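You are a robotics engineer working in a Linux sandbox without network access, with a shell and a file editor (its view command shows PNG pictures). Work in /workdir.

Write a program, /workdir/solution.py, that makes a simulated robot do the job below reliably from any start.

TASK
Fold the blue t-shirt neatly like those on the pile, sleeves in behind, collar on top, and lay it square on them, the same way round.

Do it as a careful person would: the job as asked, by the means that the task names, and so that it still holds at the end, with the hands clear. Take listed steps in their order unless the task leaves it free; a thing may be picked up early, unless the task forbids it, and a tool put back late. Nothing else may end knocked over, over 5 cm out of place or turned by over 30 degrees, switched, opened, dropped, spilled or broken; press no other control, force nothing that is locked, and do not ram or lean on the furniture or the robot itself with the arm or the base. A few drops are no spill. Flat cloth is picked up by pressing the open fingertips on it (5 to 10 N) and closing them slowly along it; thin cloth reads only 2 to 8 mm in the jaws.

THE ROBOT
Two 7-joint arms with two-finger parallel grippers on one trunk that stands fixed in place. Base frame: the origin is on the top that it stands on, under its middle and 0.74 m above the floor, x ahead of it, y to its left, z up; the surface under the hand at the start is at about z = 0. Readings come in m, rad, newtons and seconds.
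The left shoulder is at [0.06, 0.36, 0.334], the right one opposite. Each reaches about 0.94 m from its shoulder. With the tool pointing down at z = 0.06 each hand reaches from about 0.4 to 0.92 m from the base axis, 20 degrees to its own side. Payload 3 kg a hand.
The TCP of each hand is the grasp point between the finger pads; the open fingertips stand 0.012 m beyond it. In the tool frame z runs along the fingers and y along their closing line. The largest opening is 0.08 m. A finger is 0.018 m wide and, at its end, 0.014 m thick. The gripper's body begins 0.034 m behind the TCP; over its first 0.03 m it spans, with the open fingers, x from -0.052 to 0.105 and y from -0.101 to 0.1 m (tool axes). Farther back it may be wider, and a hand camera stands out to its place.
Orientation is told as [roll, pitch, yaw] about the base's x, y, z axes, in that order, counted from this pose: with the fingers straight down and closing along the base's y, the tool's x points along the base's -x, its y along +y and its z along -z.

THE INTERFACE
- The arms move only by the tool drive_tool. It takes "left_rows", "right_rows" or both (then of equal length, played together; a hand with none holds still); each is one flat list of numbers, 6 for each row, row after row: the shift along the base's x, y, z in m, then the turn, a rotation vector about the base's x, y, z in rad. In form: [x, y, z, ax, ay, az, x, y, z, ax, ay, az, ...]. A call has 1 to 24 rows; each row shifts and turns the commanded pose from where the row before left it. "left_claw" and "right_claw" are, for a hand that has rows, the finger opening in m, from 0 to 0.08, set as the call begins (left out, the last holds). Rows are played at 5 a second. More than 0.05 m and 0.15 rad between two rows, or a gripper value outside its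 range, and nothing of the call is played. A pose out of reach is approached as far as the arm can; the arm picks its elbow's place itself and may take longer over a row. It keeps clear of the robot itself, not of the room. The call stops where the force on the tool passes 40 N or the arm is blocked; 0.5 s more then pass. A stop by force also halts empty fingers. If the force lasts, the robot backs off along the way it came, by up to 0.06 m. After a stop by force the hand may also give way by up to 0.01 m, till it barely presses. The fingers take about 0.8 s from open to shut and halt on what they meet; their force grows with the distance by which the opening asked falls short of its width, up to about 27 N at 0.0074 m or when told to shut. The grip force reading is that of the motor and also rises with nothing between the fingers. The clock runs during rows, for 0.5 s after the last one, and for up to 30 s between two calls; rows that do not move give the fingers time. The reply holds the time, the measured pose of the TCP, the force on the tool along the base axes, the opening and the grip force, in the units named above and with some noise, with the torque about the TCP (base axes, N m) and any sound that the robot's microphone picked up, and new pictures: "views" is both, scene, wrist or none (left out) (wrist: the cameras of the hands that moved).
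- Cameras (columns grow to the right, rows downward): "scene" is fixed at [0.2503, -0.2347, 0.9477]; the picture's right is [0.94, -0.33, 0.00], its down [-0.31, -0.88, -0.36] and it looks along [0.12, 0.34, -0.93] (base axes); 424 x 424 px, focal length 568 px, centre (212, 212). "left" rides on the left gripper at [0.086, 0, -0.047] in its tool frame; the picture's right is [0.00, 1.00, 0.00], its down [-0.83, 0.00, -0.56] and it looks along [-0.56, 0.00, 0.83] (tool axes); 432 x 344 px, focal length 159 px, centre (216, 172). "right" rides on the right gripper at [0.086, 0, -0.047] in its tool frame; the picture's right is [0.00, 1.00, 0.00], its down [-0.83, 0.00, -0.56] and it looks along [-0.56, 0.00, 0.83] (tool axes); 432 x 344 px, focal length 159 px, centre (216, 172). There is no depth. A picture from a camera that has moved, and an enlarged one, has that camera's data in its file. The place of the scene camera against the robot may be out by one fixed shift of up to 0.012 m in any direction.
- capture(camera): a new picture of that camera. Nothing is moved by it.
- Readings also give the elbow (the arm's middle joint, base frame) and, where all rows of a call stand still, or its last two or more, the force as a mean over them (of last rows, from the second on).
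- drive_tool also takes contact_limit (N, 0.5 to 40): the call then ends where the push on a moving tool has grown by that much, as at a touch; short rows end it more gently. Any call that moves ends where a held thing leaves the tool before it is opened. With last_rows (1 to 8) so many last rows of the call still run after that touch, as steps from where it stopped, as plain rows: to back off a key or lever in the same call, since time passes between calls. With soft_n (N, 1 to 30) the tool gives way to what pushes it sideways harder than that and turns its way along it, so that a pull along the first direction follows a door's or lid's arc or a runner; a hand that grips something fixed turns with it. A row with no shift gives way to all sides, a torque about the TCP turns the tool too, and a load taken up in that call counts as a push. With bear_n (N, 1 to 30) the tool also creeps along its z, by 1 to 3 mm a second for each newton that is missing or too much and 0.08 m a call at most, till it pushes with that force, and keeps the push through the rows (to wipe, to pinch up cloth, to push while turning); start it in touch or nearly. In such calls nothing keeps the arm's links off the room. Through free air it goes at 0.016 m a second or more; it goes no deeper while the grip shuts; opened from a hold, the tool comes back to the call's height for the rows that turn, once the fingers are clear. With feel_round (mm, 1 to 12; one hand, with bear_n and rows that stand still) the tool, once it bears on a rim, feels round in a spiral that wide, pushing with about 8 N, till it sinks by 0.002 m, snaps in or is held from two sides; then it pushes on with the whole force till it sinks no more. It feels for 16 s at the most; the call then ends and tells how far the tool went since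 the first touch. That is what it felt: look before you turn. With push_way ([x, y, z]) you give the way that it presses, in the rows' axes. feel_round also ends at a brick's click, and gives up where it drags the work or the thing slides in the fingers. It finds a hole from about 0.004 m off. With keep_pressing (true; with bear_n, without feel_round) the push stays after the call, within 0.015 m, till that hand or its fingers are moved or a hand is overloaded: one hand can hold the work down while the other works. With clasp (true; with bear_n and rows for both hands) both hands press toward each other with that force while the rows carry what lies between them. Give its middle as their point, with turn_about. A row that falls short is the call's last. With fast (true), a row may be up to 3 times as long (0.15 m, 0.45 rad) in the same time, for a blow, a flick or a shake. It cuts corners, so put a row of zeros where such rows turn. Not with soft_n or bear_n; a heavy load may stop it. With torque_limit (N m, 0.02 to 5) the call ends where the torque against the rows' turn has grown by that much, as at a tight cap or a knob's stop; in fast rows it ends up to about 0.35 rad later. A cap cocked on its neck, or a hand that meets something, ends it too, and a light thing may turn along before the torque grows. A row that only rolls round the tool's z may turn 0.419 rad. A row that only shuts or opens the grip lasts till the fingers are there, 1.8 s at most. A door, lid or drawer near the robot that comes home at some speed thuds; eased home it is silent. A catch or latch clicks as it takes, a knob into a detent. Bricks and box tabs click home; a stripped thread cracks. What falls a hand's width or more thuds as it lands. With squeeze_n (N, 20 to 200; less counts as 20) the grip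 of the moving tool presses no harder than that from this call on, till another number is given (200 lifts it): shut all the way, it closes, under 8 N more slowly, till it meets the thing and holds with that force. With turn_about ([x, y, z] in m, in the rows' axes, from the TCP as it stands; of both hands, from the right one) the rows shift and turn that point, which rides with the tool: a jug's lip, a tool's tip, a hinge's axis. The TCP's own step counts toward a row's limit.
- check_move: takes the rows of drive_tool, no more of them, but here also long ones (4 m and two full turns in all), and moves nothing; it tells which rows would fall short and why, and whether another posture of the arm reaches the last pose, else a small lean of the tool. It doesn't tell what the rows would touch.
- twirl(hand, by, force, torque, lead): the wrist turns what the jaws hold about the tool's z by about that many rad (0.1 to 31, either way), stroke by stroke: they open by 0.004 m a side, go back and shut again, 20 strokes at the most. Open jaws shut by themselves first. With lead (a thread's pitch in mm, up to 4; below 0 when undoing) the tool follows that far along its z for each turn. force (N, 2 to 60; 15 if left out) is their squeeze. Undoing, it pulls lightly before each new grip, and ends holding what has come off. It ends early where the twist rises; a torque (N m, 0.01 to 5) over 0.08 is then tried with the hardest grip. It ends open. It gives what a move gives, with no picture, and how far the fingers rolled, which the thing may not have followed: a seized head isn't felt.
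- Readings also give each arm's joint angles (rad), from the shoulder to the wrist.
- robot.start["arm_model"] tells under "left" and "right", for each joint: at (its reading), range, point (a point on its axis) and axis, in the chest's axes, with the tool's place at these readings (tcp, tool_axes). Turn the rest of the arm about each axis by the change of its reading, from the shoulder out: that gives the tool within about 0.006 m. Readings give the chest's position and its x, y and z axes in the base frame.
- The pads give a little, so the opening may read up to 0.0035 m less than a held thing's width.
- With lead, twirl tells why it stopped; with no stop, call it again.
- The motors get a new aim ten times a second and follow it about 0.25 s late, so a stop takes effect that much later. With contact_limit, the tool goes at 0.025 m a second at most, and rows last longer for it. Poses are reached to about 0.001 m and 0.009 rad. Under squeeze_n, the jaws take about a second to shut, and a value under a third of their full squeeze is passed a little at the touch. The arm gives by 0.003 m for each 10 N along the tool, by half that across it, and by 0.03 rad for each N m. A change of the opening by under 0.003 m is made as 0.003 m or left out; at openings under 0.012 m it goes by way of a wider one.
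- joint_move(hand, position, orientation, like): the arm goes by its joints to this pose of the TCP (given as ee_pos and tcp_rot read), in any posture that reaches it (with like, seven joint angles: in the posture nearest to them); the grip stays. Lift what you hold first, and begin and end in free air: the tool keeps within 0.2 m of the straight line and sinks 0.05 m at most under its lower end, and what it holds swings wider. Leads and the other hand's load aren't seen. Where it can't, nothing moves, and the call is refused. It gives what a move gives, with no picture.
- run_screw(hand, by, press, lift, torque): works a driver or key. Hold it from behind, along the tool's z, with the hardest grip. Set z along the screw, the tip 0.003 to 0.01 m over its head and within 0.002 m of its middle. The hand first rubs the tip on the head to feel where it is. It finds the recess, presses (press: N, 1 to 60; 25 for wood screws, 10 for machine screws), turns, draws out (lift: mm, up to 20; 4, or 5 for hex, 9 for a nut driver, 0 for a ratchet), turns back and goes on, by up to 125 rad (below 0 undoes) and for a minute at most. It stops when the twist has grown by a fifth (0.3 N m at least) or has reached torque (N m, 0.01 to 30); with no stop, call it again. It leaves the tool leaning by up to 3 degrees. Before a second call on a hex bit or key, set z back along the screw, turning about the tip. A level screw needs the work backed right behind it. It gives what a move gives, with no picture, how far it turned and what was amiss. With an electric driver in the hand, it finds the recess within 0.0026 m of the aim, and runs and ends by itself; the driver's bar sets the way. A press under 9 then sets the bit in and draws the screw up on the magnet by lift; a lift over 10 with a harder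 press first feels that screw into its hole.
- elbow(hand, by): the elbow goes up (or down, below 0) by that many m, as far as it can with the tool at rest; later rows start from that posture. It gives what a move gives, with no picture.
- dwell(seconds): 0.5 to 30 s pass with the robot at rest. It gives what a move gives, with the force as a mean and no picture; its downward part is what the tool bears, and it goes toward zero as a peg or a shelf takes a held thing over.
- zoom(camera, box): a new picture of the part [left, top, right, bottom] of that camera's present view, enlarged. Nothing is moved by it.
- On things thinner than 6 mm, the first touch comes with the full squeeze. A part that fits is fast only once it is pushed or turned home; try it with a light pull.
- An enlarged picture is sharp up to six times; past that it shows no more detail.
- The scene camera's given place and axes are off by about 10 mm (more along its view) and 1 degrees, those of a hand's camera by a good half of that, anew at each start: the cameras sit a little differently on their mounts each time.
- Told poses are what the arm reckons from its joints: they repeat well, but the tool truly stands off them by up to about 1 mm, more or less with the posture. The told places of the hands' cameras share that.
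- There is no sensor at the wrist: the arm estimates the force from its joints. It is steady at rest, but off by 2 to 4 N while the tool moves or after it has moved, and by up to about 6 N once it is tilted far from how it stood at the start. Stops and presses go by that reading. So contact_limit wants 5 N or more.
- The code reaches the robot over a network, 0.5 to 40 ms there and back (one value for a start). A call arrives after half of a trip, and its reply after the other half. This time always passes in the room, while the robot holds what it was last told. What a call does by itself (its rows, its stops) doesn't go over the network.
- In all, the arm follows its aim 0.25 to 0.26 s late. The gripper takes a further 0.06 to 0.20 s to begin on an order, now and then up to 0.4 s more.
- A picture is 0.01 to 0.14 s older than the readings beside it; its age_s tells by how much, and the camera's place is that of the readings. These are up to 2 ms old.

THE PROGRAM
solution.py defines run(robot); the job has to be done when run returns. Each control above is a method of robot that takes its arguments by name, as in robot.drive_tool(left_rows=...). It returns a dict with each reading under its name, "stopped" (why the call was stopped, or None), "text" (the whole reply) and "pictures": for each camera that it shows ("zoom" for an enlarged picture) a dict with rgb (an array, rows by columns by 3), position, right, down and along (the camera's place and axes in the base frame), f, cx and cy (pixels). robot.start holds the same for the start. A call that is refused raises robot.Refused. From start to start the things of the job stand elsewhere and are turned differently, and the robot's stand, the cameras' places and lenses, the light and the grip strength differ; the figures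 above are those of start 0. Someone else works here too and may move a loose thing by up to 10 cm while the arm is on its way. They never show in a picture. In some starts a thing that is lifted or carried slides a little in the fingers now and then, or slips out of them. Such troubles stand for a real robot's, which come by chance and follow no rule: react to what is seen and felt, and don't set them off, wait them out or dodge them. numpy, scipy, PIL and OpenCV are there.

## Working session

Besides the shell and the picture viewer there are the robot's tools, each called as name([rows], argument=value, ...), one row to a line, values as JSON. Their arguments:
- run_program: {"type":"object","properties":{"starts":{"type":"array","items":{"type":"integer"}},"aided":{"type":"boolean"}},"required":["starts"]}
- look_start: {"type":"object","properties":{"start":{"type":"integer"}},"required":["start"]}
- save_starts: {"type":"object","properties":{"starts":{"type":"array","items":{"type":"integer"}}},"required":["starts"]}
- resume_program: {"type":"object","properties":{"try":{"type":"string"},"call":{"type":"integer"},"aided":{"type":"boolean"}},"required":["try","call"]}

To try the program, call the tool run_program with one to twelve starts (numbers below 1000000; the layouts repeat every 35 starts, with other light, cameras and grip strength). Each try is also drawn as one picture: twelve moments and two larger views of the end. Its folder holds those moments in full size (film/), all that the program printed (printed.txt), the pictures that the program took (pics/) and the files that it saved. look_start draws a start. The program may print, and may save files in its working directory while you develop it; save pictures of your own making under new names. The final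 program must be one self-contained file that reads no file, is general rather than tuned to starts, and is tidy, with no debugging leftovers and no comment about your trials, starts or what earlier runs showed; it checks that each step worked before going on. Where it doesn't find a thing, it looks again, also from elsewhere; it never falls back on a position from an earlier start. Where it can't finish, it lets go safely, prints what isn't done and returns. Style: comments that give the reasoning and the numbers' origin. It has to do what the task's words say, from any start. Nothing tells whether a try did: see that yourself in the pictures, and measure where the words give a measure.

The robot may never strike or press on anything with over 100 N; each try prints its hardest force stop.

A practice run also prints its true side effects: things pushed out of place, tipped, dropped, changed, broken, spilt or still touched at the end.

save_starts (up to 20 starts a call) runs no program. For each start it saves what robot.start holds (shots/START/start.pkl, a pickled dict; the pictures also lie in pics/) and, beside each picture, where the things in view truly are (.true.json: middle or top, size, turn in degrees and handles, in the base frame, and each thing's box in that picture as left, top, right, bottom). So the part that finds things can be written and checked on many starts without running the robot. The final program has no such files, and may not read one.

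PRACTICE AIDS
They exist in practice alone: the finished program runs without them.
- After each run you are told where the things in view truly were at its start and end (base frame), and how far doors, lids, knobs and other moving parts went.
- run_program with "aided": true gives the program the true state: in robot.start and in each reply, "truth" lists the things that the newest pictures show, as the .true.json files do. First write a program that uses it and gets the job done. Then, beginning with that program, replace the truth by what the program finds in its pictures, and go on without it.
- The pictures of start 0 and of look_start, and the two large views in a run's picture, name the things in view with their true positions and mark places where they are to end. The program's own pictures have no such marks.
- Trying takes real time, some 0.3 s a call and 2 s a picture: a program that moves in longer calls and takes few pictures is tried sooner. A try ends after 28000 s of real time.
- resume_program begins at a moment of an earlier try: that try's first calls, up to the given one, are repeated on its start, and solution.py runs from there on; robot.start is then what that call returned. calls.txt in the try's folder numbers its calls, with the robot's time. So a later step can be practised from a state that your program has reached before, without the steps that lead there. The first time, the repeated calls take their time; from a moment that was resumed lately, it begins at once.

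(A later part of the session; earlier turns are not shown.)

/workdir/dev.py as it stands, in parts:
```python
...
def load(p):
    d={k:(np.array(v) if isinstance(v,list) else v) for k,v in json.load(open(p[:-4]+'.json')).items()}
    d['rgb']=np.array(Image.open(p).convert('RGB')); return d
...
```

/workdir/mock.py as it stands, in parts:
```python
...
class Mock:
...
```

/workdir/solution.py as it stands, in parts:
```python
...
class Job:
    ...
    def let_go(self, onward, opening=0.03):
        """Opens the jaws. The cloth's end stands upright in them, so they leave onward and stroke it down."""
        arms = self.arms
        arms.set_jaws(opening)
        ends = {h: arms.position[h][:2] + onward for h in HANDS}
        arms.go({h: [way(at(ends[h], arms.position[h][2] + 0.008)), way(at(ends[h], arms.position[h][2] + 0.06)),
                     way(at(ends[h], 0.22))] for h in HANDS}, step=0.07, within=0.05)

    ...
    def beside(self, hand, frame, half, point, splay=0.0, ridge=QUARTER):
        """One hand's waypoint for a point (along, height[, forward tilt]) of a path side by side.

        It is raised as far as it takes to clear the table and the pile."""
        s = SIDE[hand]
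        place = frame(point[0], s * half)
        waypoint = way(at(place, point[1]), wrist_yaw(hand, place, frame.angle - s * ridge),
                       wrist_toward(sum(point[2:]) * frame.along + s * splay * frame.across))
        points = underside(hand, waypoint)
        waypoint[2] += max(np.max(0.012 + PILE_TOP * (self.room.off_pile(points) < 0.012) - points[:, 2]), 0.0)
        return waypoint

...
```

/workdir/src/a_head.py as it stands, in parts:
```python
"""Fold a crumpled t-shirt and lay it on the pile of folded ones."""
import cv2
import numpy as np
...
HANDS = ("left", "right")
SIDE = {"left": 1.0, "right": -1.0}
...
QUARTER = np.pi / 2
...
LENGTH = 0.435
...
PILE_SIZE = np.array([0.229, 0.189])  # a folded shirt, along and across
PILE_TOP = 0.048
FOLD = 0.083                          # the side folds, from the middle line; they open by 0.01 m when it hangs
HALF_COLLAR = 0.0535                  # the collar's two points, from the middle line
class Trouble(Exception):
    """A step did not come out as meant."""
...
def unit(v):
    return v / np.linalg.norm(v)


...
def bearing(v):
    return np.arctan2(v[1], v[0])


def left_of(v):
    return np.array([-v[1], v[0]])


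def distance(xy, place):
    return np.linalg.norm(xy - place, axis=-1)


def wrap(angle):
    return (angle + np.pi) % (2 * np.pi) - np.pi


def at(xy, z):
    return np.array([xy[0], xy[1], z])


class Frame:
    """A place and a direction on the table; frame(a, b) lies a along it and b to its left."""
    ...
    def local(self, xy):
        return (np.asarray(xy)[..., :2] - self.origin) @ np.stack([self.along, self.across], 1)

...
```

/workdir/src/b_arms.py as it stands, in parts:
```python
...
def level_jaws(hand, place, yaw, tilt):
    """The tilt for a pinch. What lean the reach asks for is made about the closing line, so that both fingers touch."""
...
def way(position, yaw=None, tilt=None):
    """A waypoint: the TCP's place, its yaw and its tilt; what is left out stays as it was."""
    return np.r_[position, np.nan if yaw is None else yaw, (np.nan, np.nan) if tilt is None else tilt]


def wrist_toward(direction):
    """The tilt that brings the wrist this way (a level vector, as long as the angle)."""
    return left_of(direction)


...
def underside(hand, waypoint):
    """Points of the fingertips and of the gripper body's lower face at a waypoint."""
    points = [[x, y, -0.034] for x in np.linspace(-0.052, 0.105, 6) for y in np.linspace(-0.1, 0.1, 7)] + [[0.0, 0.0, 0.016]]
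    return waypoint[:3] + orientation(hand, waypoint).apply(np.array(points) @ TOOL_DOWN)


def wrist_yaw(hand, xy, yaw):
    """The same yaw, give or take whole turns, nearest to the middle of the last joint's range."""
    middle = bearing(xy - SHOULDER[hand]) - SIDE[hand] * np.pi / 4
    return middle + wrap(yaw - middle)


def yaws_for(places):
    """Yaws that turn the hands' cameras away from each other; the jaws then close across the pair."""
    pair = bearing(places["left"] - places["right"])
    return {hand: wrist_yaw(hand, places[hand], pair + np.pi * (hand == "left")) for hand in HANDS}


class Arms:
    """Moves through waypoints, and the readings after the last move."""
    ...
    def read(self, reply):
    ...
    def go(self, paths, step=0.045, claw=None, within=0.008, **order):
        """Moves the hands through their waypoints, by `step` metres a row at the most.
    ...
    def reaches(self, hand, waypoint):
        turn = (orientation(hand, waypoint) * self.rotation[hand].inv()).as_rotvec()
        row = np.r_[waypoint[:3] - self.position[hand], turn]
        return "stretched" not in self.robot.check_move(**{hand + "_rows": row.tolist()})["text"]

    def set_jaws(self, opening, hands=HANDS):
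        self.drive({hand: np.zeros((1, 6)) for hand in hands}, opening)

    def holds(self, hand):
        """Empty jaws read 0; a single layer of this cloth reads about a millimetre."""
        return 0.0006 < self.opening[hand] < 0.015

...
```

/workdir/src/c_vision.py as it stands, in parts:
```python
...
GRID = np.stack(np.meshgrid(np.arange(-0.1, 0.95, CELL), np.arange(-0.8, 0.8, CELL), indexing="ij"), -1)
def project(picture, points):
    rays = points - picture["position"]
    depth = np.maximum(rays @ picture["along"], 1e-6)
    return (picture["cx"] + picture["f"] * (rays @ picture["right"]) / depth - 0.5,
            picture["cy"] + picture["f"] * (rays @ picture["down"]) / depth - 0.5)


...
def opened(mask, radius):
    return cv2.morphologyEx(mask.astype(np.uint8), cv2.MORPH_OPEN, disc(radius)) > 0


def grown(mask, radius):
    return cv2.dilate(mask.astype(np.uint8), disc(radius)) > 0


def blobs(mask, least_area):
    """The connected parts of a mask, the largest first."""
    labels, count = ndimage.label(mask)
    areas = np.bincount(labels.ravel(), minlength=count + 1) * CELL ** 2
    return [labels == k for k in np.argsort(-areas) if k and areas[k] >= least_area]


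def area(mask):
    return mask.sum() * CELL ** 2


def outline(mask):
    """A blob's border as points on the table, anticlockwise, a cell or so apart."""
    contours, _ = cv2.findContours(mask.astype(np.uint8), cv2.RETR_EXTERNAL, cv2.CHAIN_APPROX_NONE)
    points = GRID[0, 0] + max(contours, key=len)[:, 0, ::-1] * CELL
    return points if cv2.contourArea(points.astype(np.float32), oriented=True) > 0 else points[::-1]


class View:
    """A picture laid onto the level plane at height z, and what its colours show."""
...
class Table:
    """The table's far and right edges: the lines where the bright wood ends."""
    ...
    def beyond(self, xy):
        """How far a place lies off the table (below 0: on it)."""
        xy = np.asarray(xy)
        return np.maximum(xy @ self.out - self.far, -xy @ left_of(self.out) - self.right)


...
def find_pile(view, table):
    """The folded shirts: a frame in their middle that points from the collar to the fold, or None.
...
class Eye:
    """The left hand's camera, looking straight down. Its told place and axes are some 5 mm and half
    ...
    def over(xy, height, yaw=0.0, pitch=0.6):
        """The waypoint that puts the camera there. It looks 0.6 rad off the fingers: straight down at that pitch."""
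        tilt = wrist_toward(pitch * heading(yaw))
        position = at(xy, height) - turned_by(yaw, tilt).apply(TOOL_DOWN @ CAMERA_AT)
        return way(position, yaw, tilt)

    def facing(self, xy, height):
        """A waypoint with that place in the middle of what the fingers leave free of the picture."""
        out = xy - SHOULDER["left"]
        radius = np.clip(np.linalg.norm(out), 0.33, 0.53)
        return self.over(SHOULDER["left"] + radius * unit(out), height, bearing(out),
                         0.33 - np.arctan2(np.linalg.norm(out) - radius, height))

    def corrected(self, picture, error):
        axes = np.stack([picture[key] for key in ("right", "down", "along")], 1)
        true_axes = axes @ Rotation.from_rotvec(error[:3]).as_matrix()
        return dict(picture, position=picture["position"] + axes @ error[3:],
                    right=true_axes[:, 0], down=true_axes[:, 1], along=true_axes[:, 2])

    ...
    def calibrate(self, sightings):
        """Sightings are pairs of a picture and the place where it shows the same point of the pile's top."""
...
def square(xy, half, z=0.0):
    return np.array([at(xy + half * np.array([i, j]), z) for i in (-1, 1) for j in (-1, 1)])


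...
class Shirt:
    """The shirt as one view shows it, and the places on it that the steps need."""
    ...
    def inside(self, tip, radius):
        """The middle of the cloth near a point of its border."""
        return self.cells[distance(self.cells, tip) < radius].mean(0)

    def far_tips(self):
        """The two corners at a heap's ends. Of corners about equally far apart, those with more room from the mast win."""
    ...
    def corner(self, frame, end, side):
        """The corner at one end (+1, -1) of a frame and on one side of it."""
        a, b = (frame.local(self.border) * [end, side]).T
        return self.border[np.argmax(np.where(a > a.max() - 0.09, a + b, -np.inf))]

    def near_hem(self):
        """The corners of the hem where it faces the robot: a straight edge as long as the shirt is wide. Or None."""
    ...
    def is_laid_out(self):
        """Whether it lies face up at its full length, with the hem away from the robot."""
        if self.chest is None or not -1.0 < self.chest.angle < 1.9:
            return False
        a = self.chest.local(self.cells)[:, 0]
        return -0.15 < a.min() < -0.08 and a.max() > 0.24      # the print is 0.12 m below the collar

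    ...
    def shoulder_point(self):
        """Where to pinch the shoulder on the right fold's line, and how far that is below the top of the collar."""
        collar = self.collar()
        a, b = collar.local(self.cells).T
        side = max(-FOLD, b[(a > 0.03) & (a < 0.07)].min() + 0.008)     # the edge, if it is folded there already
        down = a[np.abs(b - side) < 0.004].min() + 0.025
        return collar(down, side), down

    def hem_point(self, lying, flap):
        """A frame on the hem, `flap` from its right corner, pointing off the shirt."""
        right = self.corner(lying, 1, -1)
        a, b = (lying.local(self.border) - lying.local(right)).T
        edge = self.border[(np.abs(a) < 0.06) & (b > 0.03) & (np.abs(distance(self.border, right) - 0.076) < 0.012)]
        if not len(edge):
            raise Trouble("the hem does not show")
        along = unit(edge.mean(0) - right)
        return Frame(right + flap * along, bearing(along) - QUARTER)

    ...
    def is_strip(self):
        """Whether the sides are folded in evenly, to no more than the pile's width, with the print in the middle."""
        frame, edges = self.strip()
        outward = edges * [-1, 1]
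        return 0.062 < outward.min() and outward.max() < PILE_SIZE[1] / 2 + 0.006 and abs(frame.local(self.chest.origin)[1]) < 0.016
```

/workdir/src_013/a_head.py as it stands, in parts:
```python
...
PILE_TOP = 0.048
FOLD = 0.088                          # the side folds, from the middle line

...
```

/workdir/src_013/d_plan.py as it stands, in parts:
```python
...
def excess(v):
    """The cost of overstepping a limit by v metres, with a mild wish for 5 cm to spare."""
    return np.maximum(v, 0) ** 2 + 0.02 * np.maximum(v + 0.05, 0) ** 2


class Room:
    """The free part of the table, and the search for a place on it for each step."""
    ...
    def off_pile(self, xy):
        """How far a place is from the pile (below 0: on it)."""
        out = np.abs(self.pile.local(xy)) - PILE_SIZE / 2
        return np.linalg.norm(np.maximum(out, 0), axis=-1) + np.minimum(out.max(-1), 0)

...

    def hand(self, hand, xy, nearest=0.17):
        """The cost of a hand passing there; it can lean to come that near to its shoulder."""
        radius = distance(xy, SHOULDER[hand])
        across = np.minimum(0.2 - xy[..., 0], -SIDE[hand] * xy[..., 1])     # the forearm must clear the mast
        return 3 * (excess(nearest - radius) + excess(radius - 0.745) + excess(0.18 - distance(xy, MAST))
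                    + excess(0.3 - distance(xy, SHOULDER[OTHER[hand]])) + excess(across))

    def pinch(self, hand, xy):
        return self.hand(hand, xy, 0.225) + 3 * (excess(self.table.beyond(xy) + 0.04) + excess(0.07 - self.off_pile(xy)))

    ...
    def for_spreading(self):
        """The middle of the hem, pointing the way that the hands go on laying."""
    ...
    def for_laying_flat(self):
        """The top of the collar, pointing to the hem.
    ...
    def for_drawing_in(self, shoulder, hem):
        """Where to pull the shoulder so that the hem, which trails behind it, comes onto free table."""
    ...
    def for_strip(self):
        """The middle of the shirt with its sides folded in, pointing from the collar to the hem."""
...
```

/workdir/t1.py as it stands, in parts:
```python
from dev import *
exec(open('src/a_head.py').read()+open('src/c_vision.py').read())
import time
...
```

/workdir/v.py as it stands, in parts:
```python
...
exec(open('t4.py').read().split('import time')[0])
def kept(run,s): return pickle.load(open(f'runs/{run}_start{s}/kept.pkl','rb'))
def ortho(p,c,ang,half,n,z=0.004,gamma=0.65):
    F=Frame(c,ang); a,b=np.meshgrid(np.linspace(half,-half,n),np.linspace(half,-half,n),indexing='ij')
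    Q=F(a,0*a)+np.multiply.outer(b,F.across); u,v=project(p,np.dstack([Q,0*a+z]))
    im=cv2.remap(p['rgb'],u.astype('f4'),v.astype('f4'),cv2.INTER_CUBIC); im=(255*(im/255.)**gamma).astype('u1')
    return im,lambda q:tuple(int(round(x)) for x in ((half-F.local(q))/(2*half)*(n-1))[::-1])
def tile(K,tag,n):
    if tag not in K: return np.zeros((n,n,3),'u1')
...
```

View /tmp/a.png

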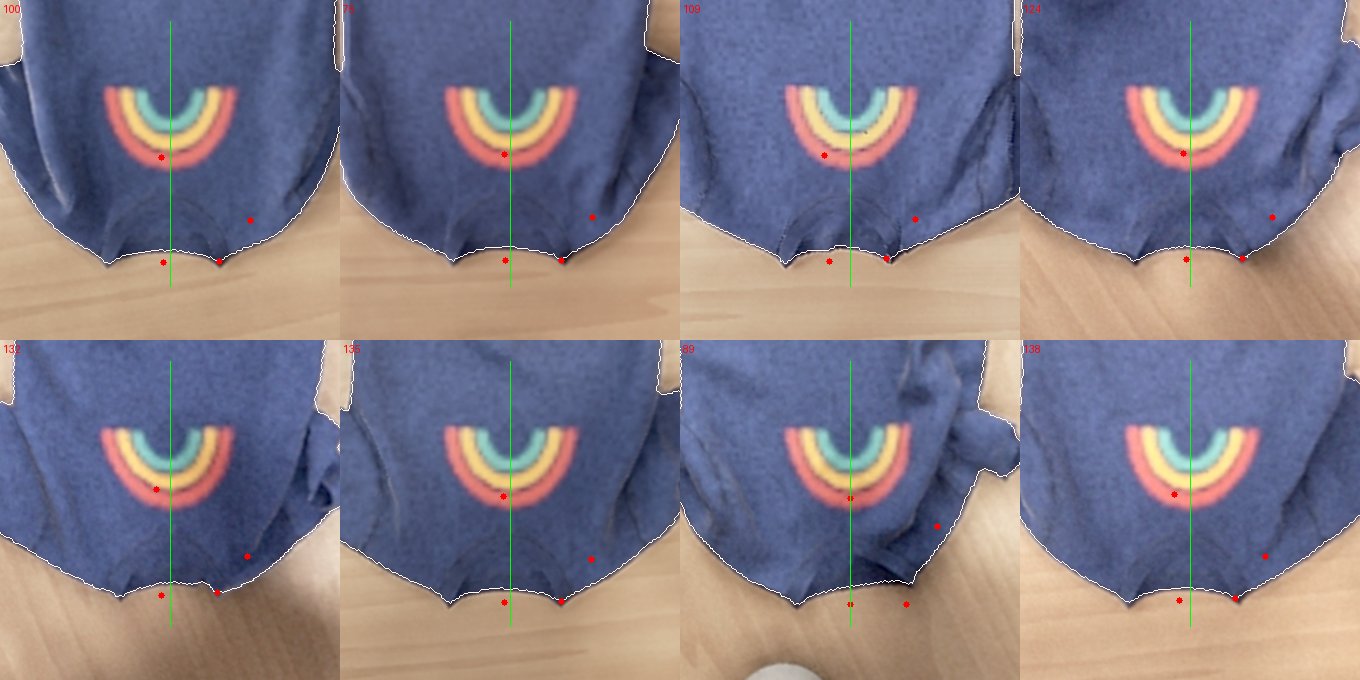

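```bash
cd /workdir; python3 - <<'E'
s=open('src/a_head.py').read()
s=s.replace("FOLD = 0.083                          # the side folds, from the middle line; they open by 0.01 m when it hangs","FOLD = 0.088                          # the side folds, from the middle line")
open('src/a_head.py','w').write(s)
s=open('src/c_vision.py').read()
s=s.replace("return 0.062 < outward.min() and outward.max() < PILE_SIZE[1] / 2 + 0.006 and abs(frame.local(self.chest.origin)[1]) < 0.016","return 0.055 < outward.min() and outward.max() < PILE_SIZE[1] / 2 + 0.006 and abs(frame.local(self.chest.origin)[1]) < 0.015")
open('src/c_vision.py','w').write(s)
s=open('src/d_plan.py').read()
s=s.replace("return self.hand(hand, xy, 0.225) + 3 * (","return self.hand(hand, xy, 0.225, 0.72) + 3 * (")
s=s.replace("def hand(self, hand, xy, nearest=0.17):","def hand(self, hand, xy, nearest=0.17, farthest=0.745):").replace("excess(radius - 0.745)","excess(radius - farthest)")
open('src/d_plan.py','w').write(s)
E
cat > src/e_job.py <<'E'
# ---------------------------------------------------------------- the job

PARK = {"left": way([0.45, 0.3, 0.4], -1.0, (0.0, 0.0)), "right": way([0.42, -0.45, 0.38], 0.5, (0.0, 0.0))}
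LOOKOUTS = np.array([(0.5, 0.05), (0.45, 0.3), (0.45, -0.15)])
ROUNDS = 12                           # looks at the shirt, each with one step after it; four do when all goes well


class Job:
    def __init__(self, robot):
        self.robot = robot
        self.arms = Arms(robot)
        self.eye = Eye(self.arms)
        self.room = None
        self.misses = 0               # pinches in a row that caught nothing
        self.side_folds = 0           # times that the sides were folded in

    # ------------------------------------------------------------ looking

    def look_from(self, pose, region=None):
        """A picture from the left hand. The right one first goes out of its way, unless it holds the shirt."""
        arms = self.arms
        paths = {"left": [pose]}
        if not arms.holds("right") and distance(arms.position["right"], PARK["right"][:3]) > 0.02:
            waiting = at(arms.position["left"][:2] + [0.0, 0.04], max(arms.position["left"][2], 0.3))
            paths = {"left": [way(waiting), pose], "right": [PARK["right"]]}
        paths["left"].append(pose)    # a row at rest, for a sharp picture
        arms.go(paths, step=0.1, claw=0.08, within=0.1)
        return self.eye.picture(region=region)

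    def survey(self):
        """Finds the table and the pile, and measures the camera's error on the pile's print. The overview."""
        for xy in LOOKOUTS:
            overview = self.look_from(self.eye.over(xy, 0.6))
            table = Table(View(overview))
            pile = find_pile(View(overview, PILE_TOP), table)
            if pile:
                break
        else:
            raise Trouble("the pile was not found")
        sightings = []
        for xy, height, yaw in ((xy, 0.6, 0.0), ((0.38, 0.2), 0.5, -2.8), ((0.45, 0.3), 0.5, -1.4),
                                ((0.55, 0.3), 0.32, 0.0), ((0.55, 0.4), 0.52, 0.0)):
            picture = self.look_from(self.eye.over(xy, height, yaw), square(pile.origin, 0.17, PILE_TOP))
            arcs = View(picture, PILE_TOP).arcs & (np.abs(pile.local(GRID)) < 0.09).all(-1)
            if area(arcs) > 0.0035:
                sightings.append((picture, GRID[arcs].mean(0)))
        if len(sightings) >= 3:
            self.eye.calibrate(sightings)
        overview, picture = (self.eye.corrected(p, self.eye.error) for p in (overview, picture))
        table = Table(View(overview))
        self.room = Room(table, find_pile(View(picture, PILE_TOP), table) or pile)
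        log("pile", pile, self.room.pile, "table", table.far, np.degrees(bearing(table.out)), len(sightings))  # dev
        return overview

    def shirt_in(self, picture):
        """The largest piece of cloth beside the pile, or None."""
        view = View(picture)
        camera = picture["position"]
        above = camera[:2] + (GRID - camera[:2]) * (1 - PILE_TOP / camera[2])     # the pile also hides the table behind it
        free = (np.minimum(self.room.off_pile(GRID), self.room.off_pile(above)) > 0.012) & (self.room.table.beyond(GRID) < 0.04)
        found = blobs(opened(view.cloth & free, 0.003), 0.01)
        return Shirt(view, found[0]) if found else None

    def look_at(self, xy, half=0.31, height=0.52):
        picture = self.look_from(self.eye.facing(xy, height), square(xy, half))
        keep("look", picture)  # dev
        return self.shirt_in(picture)

    def find_shirt(self, xy):
        """The shirt, in the middle of a picture. It is looked for where it is expected, then all over the table."""
        lookouts = list(LOOKOUTS)
        for _ in range(3):
            shirt = None if xy is None else self.look_at(xy)
            if shirt and distance(shirt.middle, xy) < 0.08:
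                break
            while lookouts and not shirt:
                shirt = self.shirt_in(self.look_from(self.eye.over(lookouts.pop(0), 0.6)))
            if not shirt:
                break
            xy = shirt.middle
        return shirt

    def look_at_pile(self, z):
        middle = self.room.pile.origin
        picture = self.look_from(self.eye.facing(middle, 0.52), square(middle, 0.25, z))
        keep("pile" if z == PILE_TOP else "end", picture)  # dev
        return View(picture, z)

    def has_moved(self, shirt, hand, place):
        """Whether a hand that hovers over a place sees bare table well inside the shirt's outline."""
        picture = self.eye.picture(hand)
        keep("over" + hand[0], picture)  # dev
        plain = ~grown(~shirt.mask | shirt.arcs, 0.02)
        return area(View(picture).bare & plain & (distance(GRID, place) < 0.06)) > 0.001

    # ------------------------------------------------------------ handling

    def pinch(self, shirt, places, yaws, opening, low=0.014, over=0.16, splay=0.0):
        """Presses the open fingertips on the cloth and shuts them along it.

        They touch the table with the TCP at 0.013 m; `low` gives some 5 N on two layers."""
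        arms = self.arms
        mark(places.values())  # dev
        out, aside = {h: np.zeros(2) for h in places}, 0.0
        if len(places) == 2:          # hands that end close together come in from their own sides
            line = places["left"] - places["right"]
            out, aside = {h: SIDE[h] * unit(line) for h in HANDS}, max(0.17 - np.linalg.norm(line) / 2, 0.0)
        tilts = {h: level_jaws(h, places[h], yaws[h], wrist_toward(splay * out[h])) for h in places}
        arms.go({h: [way(at(places[h] + aside * out[h], 0.3), yaws[h], tilts[h]),
                     way(at(places[h], over)), way(at(places[h], 0.07))] for h in places}, step=0.09, claw=opening)
        if any([self.has_moved(shirt, h, places[h]) for h in places]):
            raise Trouble("the shirt has moved")
        # A leaning finger touches with its corner, 0.009 m off its middle. After a miss it presses harder.
        lows = {h: low + 0.009 * np.linalg.norm(tilts[h]) - 0.0008 * min(self.misses, 2) for h in places}
        with suppress(Stopped):
            arms.go({h: [way(at(places[h], lows[h] + above)) for above in (0.022, 0.01, 0.005, 0.002, 0.0)] for h in places})
        for _ in range(3):            # a stop by force halts the fingers, and eases the push
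            with suppress(Stopped):
                arms.set_jaws(0.0, places)
                break
        self.misses += 1
        self.check_hold(places)
        self.misses = 0

    def check_hold(self, hands=HANDS):
        for hand in hands:
            if not self.arms.holds(hand):
                raise Trouble(f"the {hand} hand holds no cloth")

    def lift(self, height, spread=0.0, shift=0.0):
        held, apart = self.arms.position, unit(self.arms.span())
        self.arms.go({h: [way(at(held[h][:2] + SIDE[h] * spread * apart + shift, height))] for h in HANDS})
        self.check_hold()

    def stretch(self, span, pull):
        """Draws the hands apart to that span, or till the cloth pulls with `pull` newtons more. Half the span reached."""
        arms = self.arms
        more = (span - np.linalg.norm(arms.span())) / 2 * unit(arms.span())
        with suppress(Stopped):
            arms.go({h: [way(arms.position[h] + SIDE[h] * at(more, 0.0))] for h in HANDS}, step=0.02, contact_limit=pull)
        self.check_hold()
        return np.linalg.norm(arms.span()) / 2

    def let_go(self, onward, opening=0.03):
        """Opens the jaws. The cloth's end stands upright in them, so they leave onward and stroke it down."""
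        arms = self.arms
        snap(self, "laid")  # dev
        self.check_hold()
        arms.set_jaws(opening)
        ends = {h: arms.position[h][:2] + onward for h in HANDS}
        arms.go({h: [way(at(ends[h], arms.position[h][2] + 0.008)), way(at(ends[h], arms.position[h][2] + 0.06)),
                     way(at(ends[h], 0.22))] for h in HANDS}, step=0.07, within=0.05)

    def put_down(self):
        """Sets down on the free table whatever the hands still hold, opens them and raises them."""
        arms = self.arms
        held = [h for h in HANDS if arms.holds(h)]
        if held and max(arms.position[h][2] for h in held) > 0.06:
            free = [h for h in HANDS if h not in held]
            middle = np.mean([arms.position[h][:2] for h in held], 0)
            frame = self.room.for_spreading()
            with suppress(Trouble):
                for hand in free:
                    arms.go({hand: [way(at(arms.position[hand][:2], 0.3)), PARK[hand]]}, step=0.07, claw=0.08, within=0.1)
                arms.go({h: [way(at(arms.position[h][:2] - middle + frame(a), z)) for a, z in ((0.05, 0.4), (0.22, 0.09))]
                         for h in held}, within=0.1)
        with suppress(Trouble):
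            arms.set_jaws(0.04)
            arms.go({h: [way(at(arms.position[h][:2], max(arms.position[h][2], 0.25)))] for h in HANDS}, within=0.1)

    def beside(self, hand, frame, half, point, splay=0.0):
        """One hand's waypoint for a point (along, height[, forward tilt]) of a path side by side.

        Next to the pile the hand is tipped away from it, and then raised as far as it takes to clear table and pile."""
        s = SIDE[hand]
        place = frame(point[0], s * half)
        away = unit(place - self.room.pile.origin) * (self.room.off_pile(place) > 0.03)
        for tip in (0.0, 0.1, 0.2, 0.3):
            waypoint = way(at(place, point[1]), wrist_yaw(hand, place, frame.angle - s * QUARTER),
                           wrist_toward(sum(point[2:]) * frame.along + s * splay * frame.across + tip * away))
            points = underside(hand, waypoint)
            over_pile = self.room.off_pile(points) < 0.012
            if not (over_pile & (points[:, 2] < PILE_TOP + 0.012)).any():
                break
        waypoint[2] += max(np.max(0.012 + PILE_TOP * over_pile - points[:, 2]), 0.0)
        return waypoint

    def abreast(self, frame, half, profile, splay=0.0, step=0.045):
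        """The hands go side by side, `half` off the frame's line, through a profile.

        On the way to its first point they circle their common middle, so that they keep their distance."""
        arms = self.arms
        paths = {h: [self.beside(h, frame, half, point, splay) for point in profile] for h in HANDS}
        angle = frame.angle + wrap(bearing(arms.span()) - QUARTER - frame.angle)
        begin = np.r_[(arms.position["left"] + arms.position["right"]) / 2, angle, np.linalg.norm(arms.span()) / 2]
        end = np.r_[frame(profile[0][0]), profile[0][1], frame.angle, half]
        for h in HANDS:
            arc = []
            for part in np.linspace(0, 1, 2 + int(abs(frame.angle - angle) / 0.35))[1:-1]:
                x, y, z, turned, reach = begin + part * (end - begin)
                arc.append(self.beside(h, Frame((x, y), turned), reach, (0.0, z), splay))
                arc[-1][3] = arms.yaw[h] + part * (paths[h][0][3] - arms.yaw[h])
            paths[h] = arc + paths[h]
        arms.go(paths, step)
        self.check_hold()

    # ------------------------------------------------------------ the steps; each tells where it left the shirt

    def spread(self, shirt):
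        """Takes the heap by its two ends, lets it fall open between the hands and lays it down, lower edge first."""
        frame = self.room.for_spreading()
        tips = {h: shirt.inside(tip, 0.023) for h, tip in shirt.far_tips().items()}
        yaws = yaws_for(tips)
        yaws["left"] += 0.85
        self.pinch(shirt, tips, yaws, 0.048, low=0.0148, over=0.2)
        self.lift(0.22, 0.012, 0.3 * (frame(0.05) - (tips["left"] + tips["right"]) / 2))
        self.abreast(frame, max(np.linalg.norm(self.arms.span()) / 2, 0.15), [(-0.02, 0.43)], step=0.05)
        half = self.stretch(0.44, 10.0)
        self.abreast(frame, half, [(-0.075, 0.37), (-0.04, 0.29), (0.15, 0.115), (0.245, 0.03)], step=0.05)
        self.let_go(0.015 * frame.along, 0.035)
        return frame(0.14)

    def lay_flat(self, shirt):
        """Takes the hem by its corners and draws the shirt out away from the robot, which turns it over."""
        corners = shirt.near_hem()
        hem = Frame(corners["right"], bearing(corners["left"] - corners["right"]) - QUARTER)
        inward, sideways, opening, half = V["hem"]
        places = {h: corners[h] + inward * hem.along - sideways * SIDE[h] * hem.across for h in HANDS}
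        yaws = {h: wrist_yaw(h, places[h], hem.angle - SIDE[h] * V["hemyaw"]) for h in HANDS}
        frame = self.room.for_laying_flat()
        log("hem", hem, distance(corners["left"], corners["right"]), "flat", frame)  # dev
        self.pinch(shirt, places, yaws, opening)
        self.lift(0.2, 0.0, 0.08 * hem.along)
        self.abreast(frame, half, [(0.05, 0.5), (-0.035, 0.48), (-0.02, 0.43), (LENGTH - 0.105, 0.09, 0.275), (LENGTH - 0.04, 0.03, 0.55)])
        self.let_go(0.035 * frame.along)
        return frame(0.2)

    def take_fold_line(self, shirt):
        """The right hand pinches the shoulder and draws the shirt in; the left one looks and pinches the hem.

        Tells how long the cloth is between them."""
        arms = self.arms
        shoulder, down = shirt.shoulder_point()
        span = LENGTH - down - 0.018
        places = {"right": shoulder, "left": shoulder + span * shirt.chest.along}
        folded = shirt.chest.local(shirt.corner(shirt.chest, 1, -1))[1] > -0.11 and shirt.strip()[1][-4:].ptp(1).mean() < 0.25
        drawn = self.room.for_drawing_in(shoulder, places["left"])
        arms.go({"left": [PARK["left"]]}, step=0.1, within=0.1)
        self.pinch(shirt, {"right": shoulder}, yaws_for(places), 0.03)
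        line = Frame(drawn, bearing(places["left"] - drawn))
        arms.go({"right": [way(at(shoulder + 0.3 * (drawn - shoulder), 0.035), tilt=(0.0, 0.0)),
                           way(at(drawn, 0.045), wrist_yaw("right", drawn, line.angle))]}, step=0.03, within=0.06)
        for last in (False, False, True):
            self.check_hold(["right"])
            try:
                shirt = self.look_at(line(0.33), 0.19, 0.42)
                if not shirt:
                    raise Trouble("the hem does not show")
                places = {"right": arms.position["right"][:2], "left": shirt.hem_point(line, 0.008 if folded else V["flap"])(-0.018)}
                log("span", round(span, 3), distance(places["left"], places["right"]).round(3), "folded", folded)  # dev
                self.pinch(shirt, {"left": places["left"]}, yaws_for(places), 0.03)
                return span
            except Trouble as trouble:  # dev
                log("TROUBLE", trouble)  # dev
                if last:
                    raise
                arms.go({"left": [way(at(arms.position["left"][:2], 0.3))]}, claw=0.04, within=0.1)

    def fold_sides(self, shirt):
        """Hangs the shirt from the line of its right fold, so that the right side drops behind. Laid down
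        left edge first, out and back again, it comes to lie on both its sides."""
        frame = self.room.for_strip()
        span = self.take_fold_line(shirt)
        self.side_folds += 1
        apart = unit(self.arms.span())
        self.lift(0.15, 0.003, 0.03 * (apart + left_of(apart)))
        sweep = Frame(frame(0.2 - span / 2, -FOLD), frame.angle - QUARTER)
        w = V["width"]
        self.abreast(sweep, np.linalg.norm(self.arms.span()) / 2, [(0.16 - w, 0.38)])
        half = self.stretch(span + V["taut"], 6.0)
        log("strip at", frame, "half", round(half, 3))  # dev
        snap(self, "hang")  # dev
        self.abreast(sweep, half, [(0.15 - w, 0.33), (-w - 0.023, w - 0.002)] + V["clay"](w), step=0.035)
        self.let_go(0.015 * sweep.along, 0.025)
        return frame.origin

    def stack(self, shirt):
        """Hangs the strip from its middle, so that the lower half drops behind, and lays it onto the pile, collar first."""
        self.room.pile = find_pile(self.look_at_pile(PILE_TOP), self.room.table) or self.room.pile
        pile = self.room.pile
        strip, edges = shirt.strip()
        log("strip", strip, "print", strip.local(shirt.chest.origin), "edges", *edges[::3], "pile", pile)  # dev
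        half, splay = 0.048, 0.33
        places = {h: strip(0.226, s * (half - 0.001)) for h, s in SIDE.items()}
        self.pinch(shirt, places, yaws_for(places), 0.06, splay=splay)
        self.lift(0.08)
        self.lift(PILE_TOP + 0.27, 0.001)
        snap(self, "hang")  # dev
        self.abreast(pile, half, [(-0.12, PILE_TOP + 0.25)], splay, step=0.04)
        for height, tilt in [(0.03, 0.4)] + [(h, 0.0) for h in np.arange(0.03, 0.1, 0.01)]:
            last = (0.093 - 0.6 * (height - 0.03), PILE_TOP + height, tilt)
            if self.arms.reaches("right", self.beside("right", pile, half, last, splay)):
                break
        log("last", last)  # dev
        self.abreast(pile, half, [(-0.12, PILE_TOP + 0.215), (-0.045, PILE_TOP + 0.155),
                                  (last[0] - 0.035, last[1] + 0.03, tilt / 2), last], splay, step=0.03)
        self.let_go(0.02 * pile.along)

    def flaws(self):
        """What is amiss with the shirt on the pile."""
        pile = self.room.pile
        view = self.look_at_pile(PILE_TOP + 0.012)
        found = blobs(opened(view.cloth & (self.room.off_pile(GRID) < 0.1), 0.003), 0.02)
        top = Shirt(view, found[0]) if found else None
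        if not top or not top.chest:
            return ["its front does not show on the pile"]
        out = (np.abs(pile.local(top.border)) - PILE_SIZE / 2).max()
        along, across = pile.local(top.chest.origin)
        log("end out", out.round(3), "print", round(along, 3), round(across, 3), np.degrees(top.chest.angle - pile.angle).round())  # dev
        checks = ((out > 0.018, f"it sticks out over the pile by {out:.3f} m"),
                  (max(abs(along - 0.01), abs(across)) > 0.025, "it lies off the pile's middle"),
                  (abs(wrap(top.chest.angle - pile.angle)) > 0.2, "it lies askew"))
        return [flaw for amiss, flaw in checks if amiss]

    def next_step(self, shirt):
        if shirt.is_laid_out():
            return self.stack if shirt.is_strip() or self.side_folds >= 3 else self.fold_sides
        return self.lay_flat if shirt.near_hem() else self.spread

    def do(self):
        """Looks at the shirt and takes it one step further, till it lies on the pile. Tells what is amiss then."""
        shirt = self.shirt_in(self.survey())
        place = shirt.middle if shirt else None
        for _ in range(ROUNDS):
            shirt = self.find_shirt(place)
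            if not shirt:
                return ["the shirt was not found"]
            step = self.next_step(shirt)
            stage(step.__name__)  # dev
            try:
                place = step(shirt)
            except Trouble as trouble:
                print(f"{step.__name__}: {trouble}; looking again")
                log("TROUBLE", trouble); snap(self, "trouble")  # dev
                self.put_down()
                place = shirt.middle
            if place is None:
                return self.flaws()
        return ["the shirt is not folded"]


def run(robot):
    job = Job(robot)
    try:
        amiss = job.do()
    except (Trouble, robot.Refused) as trouble:
        amiss = [str(trouble)]
        job.put_down()
    last_look(job)  # dev
    with suppress(Trouble, robot.Refused):
        job.arms.go({hand: [PARK[hand]] for hand in HANDS}, step=0.1, within=0.1)
    print("Not done: " + "; ".join(amiss) if amiss else "The shirt lies folded on the pile.")
E
cat > src/z_dev.py <<'E'


import os, time, json, pickle
np.set_printoptions(precision=3,suppress=True,linewidth=200)
_LOG=open('log.txt','a'); _T0=time.time()
try: START=int(os.getcwd().split('start')[-1].split('_')[0])
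except ValueError: START=-1
def log(*a): print(*a,file=_LOG,flush=True)
def log_move(arms,r):
    log(f"[{time.time()-_T0:5.0f} {r['clock']:5.1f}]",r['stopped'] or '',*[f"| {h[0]} {arms.position[h]} y{np.degrees(arms.yaw[h]):.0f} F{arms.force[h].round(1)} o{arms.opening[h]*1000:.1f}" for h in HANDS])
    if 'short' in r['text'] or 'as far' in r['text']: log('   TEXT',[l for l in r['text'].split('\n') if 'short' in l or 'as far' in l])
_S=dict(name='0',n={},look=None)
def _save(tag,p):
    k=_S['n'][tag]=_S['n'].get(tag,0)+1; tag+='_'*(k-1); pickle.dump(p,open(f'k_{tag}.pkl','wb')); return tag
def keep(tag,p):
    if tag=='look':
        _S['look']=p
        if _S['name']=='3' and _S.get('pinched')==1: _S['tag']=_save('flat2',p)
    else: _save(tag if tag in('pile','end') else _S['name']+tag,p)
def stage(name):
    _S['name'],t=dict(spread=('1','heap'),lay_flat=('2','s1'),fold_sides=('3','flat'),stack=('4','strip'),unstack=('5','packet'))[name]
    _S['tag']=_save(t,_S['look']); _S['pinched']=0; log('STAGE',name)
def mark(pts):
    _S['pinched']=_S.get('pinched',0)+1
    pickle.dump(dict(_S['look'],marks=np.array(list(pts))),open(f"k_{_S['tag']}.pkl",'wb'))
def snap(j,tag):
    if tag=='laid' and _S['name'] in '12': return
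    for c in HANDS: keep(tag+c[0],j.eye.picture(c))
def last_look(j):
    if not j.room: return
    p=j.room.pile; _save('pose',(p.origin,p.angle))
    with suppress(Trouble): _save('side',j.look_from(j.eye.over(p.origin+[0.06,-0.24],0.2,1.2,0.0),square(p.origin,0.16,0.05)))
E
cat > src/x8.py <<'E'
OLD=lambda w:[(0.057-w,w-0.027),(-0.05,0.075,0.15),(0.0,0.035,0.3)]
LOW=lambda w:[(0.025-w,0.115,0.15),(-0.11,0.065,0.4),(-0.07,0.045,0.4),(0.0,0.033,0.3)]
MID=lambda w:[(0.035-w,0.125,0.2),(-0.085,0.065,0.45),(-0.045,0.043,0.45),(0.0,0.033,0.3)]
V=dict(hem=(0.014,0.014,0.04,0.151),hemyaw=0.785,flap=0.076,width=0.169,taut=0.01,clay=LOW)
B=dict(hem=(0.008,0.012,0.034,0.15)); E=dict(hem=(0.005,0.014,0.036,0.142),hemyaw=0.0)
V.update({142:dict(),148:dict(clay=MID),152:dict(B),159:dict(E,clay=MID),147:dict(B,clay=MID),153:dict(E),
 144:dict(clay=OLD),141:dict(B),143:dict(E),146:dict(clay=MID),149:dict(E,clay=OLD),154:dict(B,clay=MID)}.get(START,{}))
E
sed -i 's/^import cv2$/from contextlib import suppress\n\nimport cv2/' src/a_head.py
python3 - <<'E'
s=open('/workdir/src/e_job.py').read()
s=s.replace("shirt.strip()[1][-4:].ptp(1).mean() < 0.25","np.diff(shirt.strip()[1][-4:]).mean() < 0.25")
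open('/workdir/src/e_job.py','w').write(s)
s=open('/workdir/v.py').read()
s=s.replace("def kept(run,s): return pickle.load(open(f'runs/{run}_start{s}/kept.pkl','rb'))","""def kept(run,s):
    d=f'runs/{run}_start{s}'
    if os.path.exists(d+'/kept.pkl'): return pickle.load(open(d+'/kept.pkl','rb'))
    K={f.split('/k_')[1][:-4]:pickle.load(open(f,'rb')) for f in glob.glob(d+'/k_*.pkl')}
    if 'pile' in K: K['pilepic']=K.pop('pile')
    if 'pose' in K: K['pile']=K['pose']
    return K""")
open('/workdir/v.py','w').write(s)
E
./build.sh x8.py; cat > mock2.py <<'E'
exec(open('mock.py').read().split("if __name__")[0])
import glob,pickle,time
for run_,s in(('013',135),('013',132)):
    os.chdir('/workdir'); m=Mock(30); ov=load(f'runs/{run_}_start{s}/pics/002_left.png'); K=pickle.load(open(f'runs/{run_}_start{s}/kept.pkl','rb'))
    os.makedirs('/tmp/mk',exist_ok=True); os.chdir('/tmp/mk')
    pics=[ov]*6+[K[t] for t in('heap','s1','flat','flat2','strip','end','end','end')]
    lf=Job.look_from
    def look(j,*a,**k):
        lf(j,*a,**k); return pics.pop(0)
    Job.look_from=look; Job.has_moved=lambda *a:False; cal=Eye.calibrate; Eye.calibrate=lambda *a:0
    t=time.time(); run(m); print(time.time()-t,m.t,len(pics)); Job.look_from=lf
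E
: > /tmp/log.txt; python3 mock2.py | grep -v '^\['; grep -v '^\[' /tmp/log.txt
```

```text
The shirt lies folded on the pile.
4.115196466445923 94.90000000000003 0
Not done: it sticks out over the pile by 0.033 m; it lies off the pile's middle; it lies askew
4.210348844528198 94.00000000000003 0
pile (0.432, 0.269) at -2 deg (0.432, 0.269) at -2 deg table 0.6120000000000003 0.0 5
STAGE spread
STAGE lay_flat
hem (0.356, -0.450) at 8 deg 0.3108504463564432 flat (0.180, -0.050) at -5 deg
STAGE fold_sides
span 0.376 0.384 folded False
strip at (0.370, -0.120) at 50 deg half 0.193
STAGE stack
strip (0.237, -0.285) at 50 deg print [ 0.121 -0.001] edges [-0.09   0.088] [-0.085  0.087] [-0.085  0.086] [-0.085  0.085] [-0.086  0.084] [-0.086  0.08 ] pile (0.439, 0.277) at -3 deg
last (0.093, 0.078, 0.4)
end out 0.006 print 0.009 0.005 -0.0
pile (0.527, 0.182) at -39 deg (0.527, 0.182) at -39 deg table 0.4120000000000001 -45.0 5
STAGE spread
STAGE lay_flat
hem (0.274, -0.126) at 26 deg 0.29695117443781904 flat (0.180, -0.010) at 20 deg
STAGE fold_sides
span 0.382 0.401 folded False
strip at (0.280, -0.080) at 60 deg half 0.196
STAGE stack
strip (0.190, -0.275) at 61 deg print [0.116 0.003] edges [-0.09   0.086] [-0.081  0.085] [-0.084  0.084] [-0.084  0.083] [-0.085  0.085] [-0.091  0.081] pile (0.527, 0.182) at -39 deg
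last (0.093, 0.078, 0.4)
end out 0.033 print 0.002 0.027 -12.0
```

```bash
cd /workdir; grep -h "^hem\|^spread" runs/013_start135/log.txt | cut -c1-150; sed -n 1,200p /tmp/log.txt | sed -n 8,45p | cut -c1-140
```

```text
spread (0.320, -0.290) at 0 deg {'left': array([0.347, 0.066]), 'right': array([ 0.512, -0.082])} [np.float64(0.3112363331574842), np.float64(0.237671
hem (0.335, -0.296) at 8 deg 0.3108504463564432 flat (0.190, -0.040) at -5 deg
hem (0.570, -0.189) at -11 deg chest (0.313, -0.056) at -5 deg top -0.103 span 0.369 strip (0.370, -0.110) at 50 deg
[    2  11.7]  | l [ 0.446 -0.077  0.448] y-49 F[0 0 0] o80.0 | r [ 0.42 -0.45  0.38] y29 F[0 0 0] o80.0
STAGE spread
[    2  14.2]  | l [0.347 0.066 0.07 ] y7 F[0 0 0] o48.0 | r [ 0.512 -0.082  0.07 ] y138 F[0 0 0] o48.0
[    2  15.7]  | l [0.347 0.066 0.015] y7 F[0 0 6] o48.0 | r [ 0.512 -0.082  0.015] y138 F[0 0 6] o48.0
[    2  16.4]  | l [0.347 0.066 0.015] y7 F[0 0 6] o3.0 | r [ 0.512 -0.082  0.015] y138 F[0 0 6] o3.0
[    2  17.9]  | l [ 0.32 -0.01  0.22] y7 F[0 0 0] o3.0 | r [ 0.503 -0.175  0.22 ] y138 F[0 0 0] o3.0
[    2  20.2]  | l [ 0.3  -0.14  0.43] y-90 F[0 0 0] o3.0 | r [ 0.3  -0.44  0.43] y90 F[0 0 0] o3.0
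[    2  21.5]  | l [ 0.3  -0.07  0.43] y-90 F[0 0 0] o3.0 | r [ 0.3  -0.51  0.43] y90 F[0 0 0] o3.0
[    2  24.6]  | l [ 0.565 -0.07   0.03 ] y-90 F[0 0 0] o3.0 | r [ 0.565 -0.51   0.03 ] y90 F[0 0 0] o3.0
[    2  25.3]  | l [ 0.565 -0.07   0.03 ] y-90 F[0 0 0] o35.0 | r [ 0.565 -0.51   0.03 ] y90 F[0 0 0] o35.0
[    2  26.6]  | l [ 0.58 -0.07  0.22] y-90 F[0 0 0] o35.0 | r [ 0.58 -0.51  0.22] y90 F[0 0 0] o35.0
[    2  28.7]  | l [ 0.385 -0.168  0.481] y-58 F[0 0 0] o80.0 | r [ 0.42 -0.45  0.38] y29 F[0 0 0] o80.0
STAGE lay_flat
hem (0.356, -0.450) at 8 deg 0.3108504463564432 flat (0.180, -0.050) at -5 deg
[    3  30.4]  | l [ 0.33  -0.154  0.07 ] y-37 F[0 0 0] o40.0 | r [ 0.368 -0.434  0.07 ] y53 F[0 0 0] o40.0
[    3  31.9]  | l [ 0.33  -0.154  0.014] y-37 F[0 0 6] o40.0 | r [ 0.368 -0.434  0.014] y53 F[0 0 6] o40.0
[    3  32.6]  | l [ 0.33  -0.154  0.014] y-37 F[0 0 6] o3.0 | r [ 0.368 -0.434  0.014] y53 F[0 0 6] o3.0
[    3  34.1]  | l [ 0.409 -0.143  0.2  ] y-37 F[0 0 0] o3.0 | r [ 0.447 -0.423  0.2  ] y53 F[0 0 0] o3.0
[    3  39.4]  | l [0.49  0.074 0.121] y-95 F[0 0 0] o3.0 | r [ 0.464 -0.226  0.121] y85 F[0 0 0] o3.0
[    3  40.5]  | l [0.587 0.066 0.035] y-95 F[0 0 0] o3.0 | r [ 0.56  -0.235  0.035] y85 F[0 0 0] o3.0
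[    3  41.2]  | l [0.587 0.066 0.035] y-95 F[0 0 0] o30.0 | r [ 0.56  -0.235  0.035] y85 F[0 0 0] o30.0
[    3  42.5]  | l [0.622 0.063 0.22 ] y-95 F[0 0 0] o30.0 | r [ 0.595 -0.238  0.22 ] y85 F[0 0 0] o30.0
[    3  44.8]  | l [ 0.417 -0.118  0.448] y-53 F[0 0 0] o80.0 | r [ 0.42 -0.45  0.38] y29 F[0 0 0] o80.0
STAGE fold_sides
[    4  46.3]  | l [0.45 0.3  0.4 ] y-57 F[0 0 0] o80.0 | r [ 0.42 -0.45  0.38] y29 F[0 0 0] o80.0
[    4  48.4]  | l [0.45 0.3  0.4 ] y-57 F[0 0 0] o80.0 | r [ 0.223 -0.13   0.07 ] y-5 F[0 0 0] o30.0
[    4  49.9]  | l [0.45 0.3  0.4 ] y-57 F[0 0 0] o80.0 | r [ 0.223 -0.13   0.014] y-5 F[0 0 6] o30.0
[    4  50.6]  | l [0.45 0.3  0.4 ] y-57 F[0 0 0] o80.0 | r [ 0.223 -0.13   0.014] y-5 F[0 0 6] o3.0
[    4  51.7]  | l [0.45 0.3  0.4 ] y-57 F[0 0 0] o80.0 | r [ 0.173 -0.13   0.045] y-5 F[0 0 0] o3.0
[    4  53.4]  | l [ 0.461 -0.108  0.374] y-49 F[0 0 0] o80.0 | r [ 0.173 -0.13   0.045] y-5 F[0 0 0] o3.0
span 0.376 0.384 folded False
[    4  56.1]  | l [ 0.553 -0.186  0.07 ] y-188 F[0 0 0] o30.0 | r [ 0.173 -0.13   0.045] y-5 F[0 0 0] o3.0
[    4  57.6]  | l [ 0.553 -0.186  0.014] y-188 F[0 0 6] o30.0 | r [ 0.173 -0.13   0.045] y-5 F[0 0 0] o3.0
[    4  58.3]  | l [ 0.553 -0.186  0.014] y-188 F[0 0 6] o3.0 | r [ 0.173 -0.13   0.045] y-5 F[0 0 0] o3.0
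[    4  59.6]  | l [ 0.59  -0.161  0.15 ] y-188 F[0 0 0] o3.0 | r [ 0.204 -0.104  0.15 ] y-5 F[0 0 0] o3.0
[    4  61.9]  | l [ 0.564 -0.012  0.38 ] y-130 F[0 0 0] o3.0 | r [ 0.313 -0.311  0.38 ] y50 F[0 0 0] o3.0
[    4  62.6]  | l [ 0.562 -0.014  0.38 ] y-130 F[0 0 0] o3.0 | r [ 0.314 -0.309  0.38 ] y50 F[0 0 0] o3.0
strip at (0.370, -0.120) at 50 deg half 0.193
```

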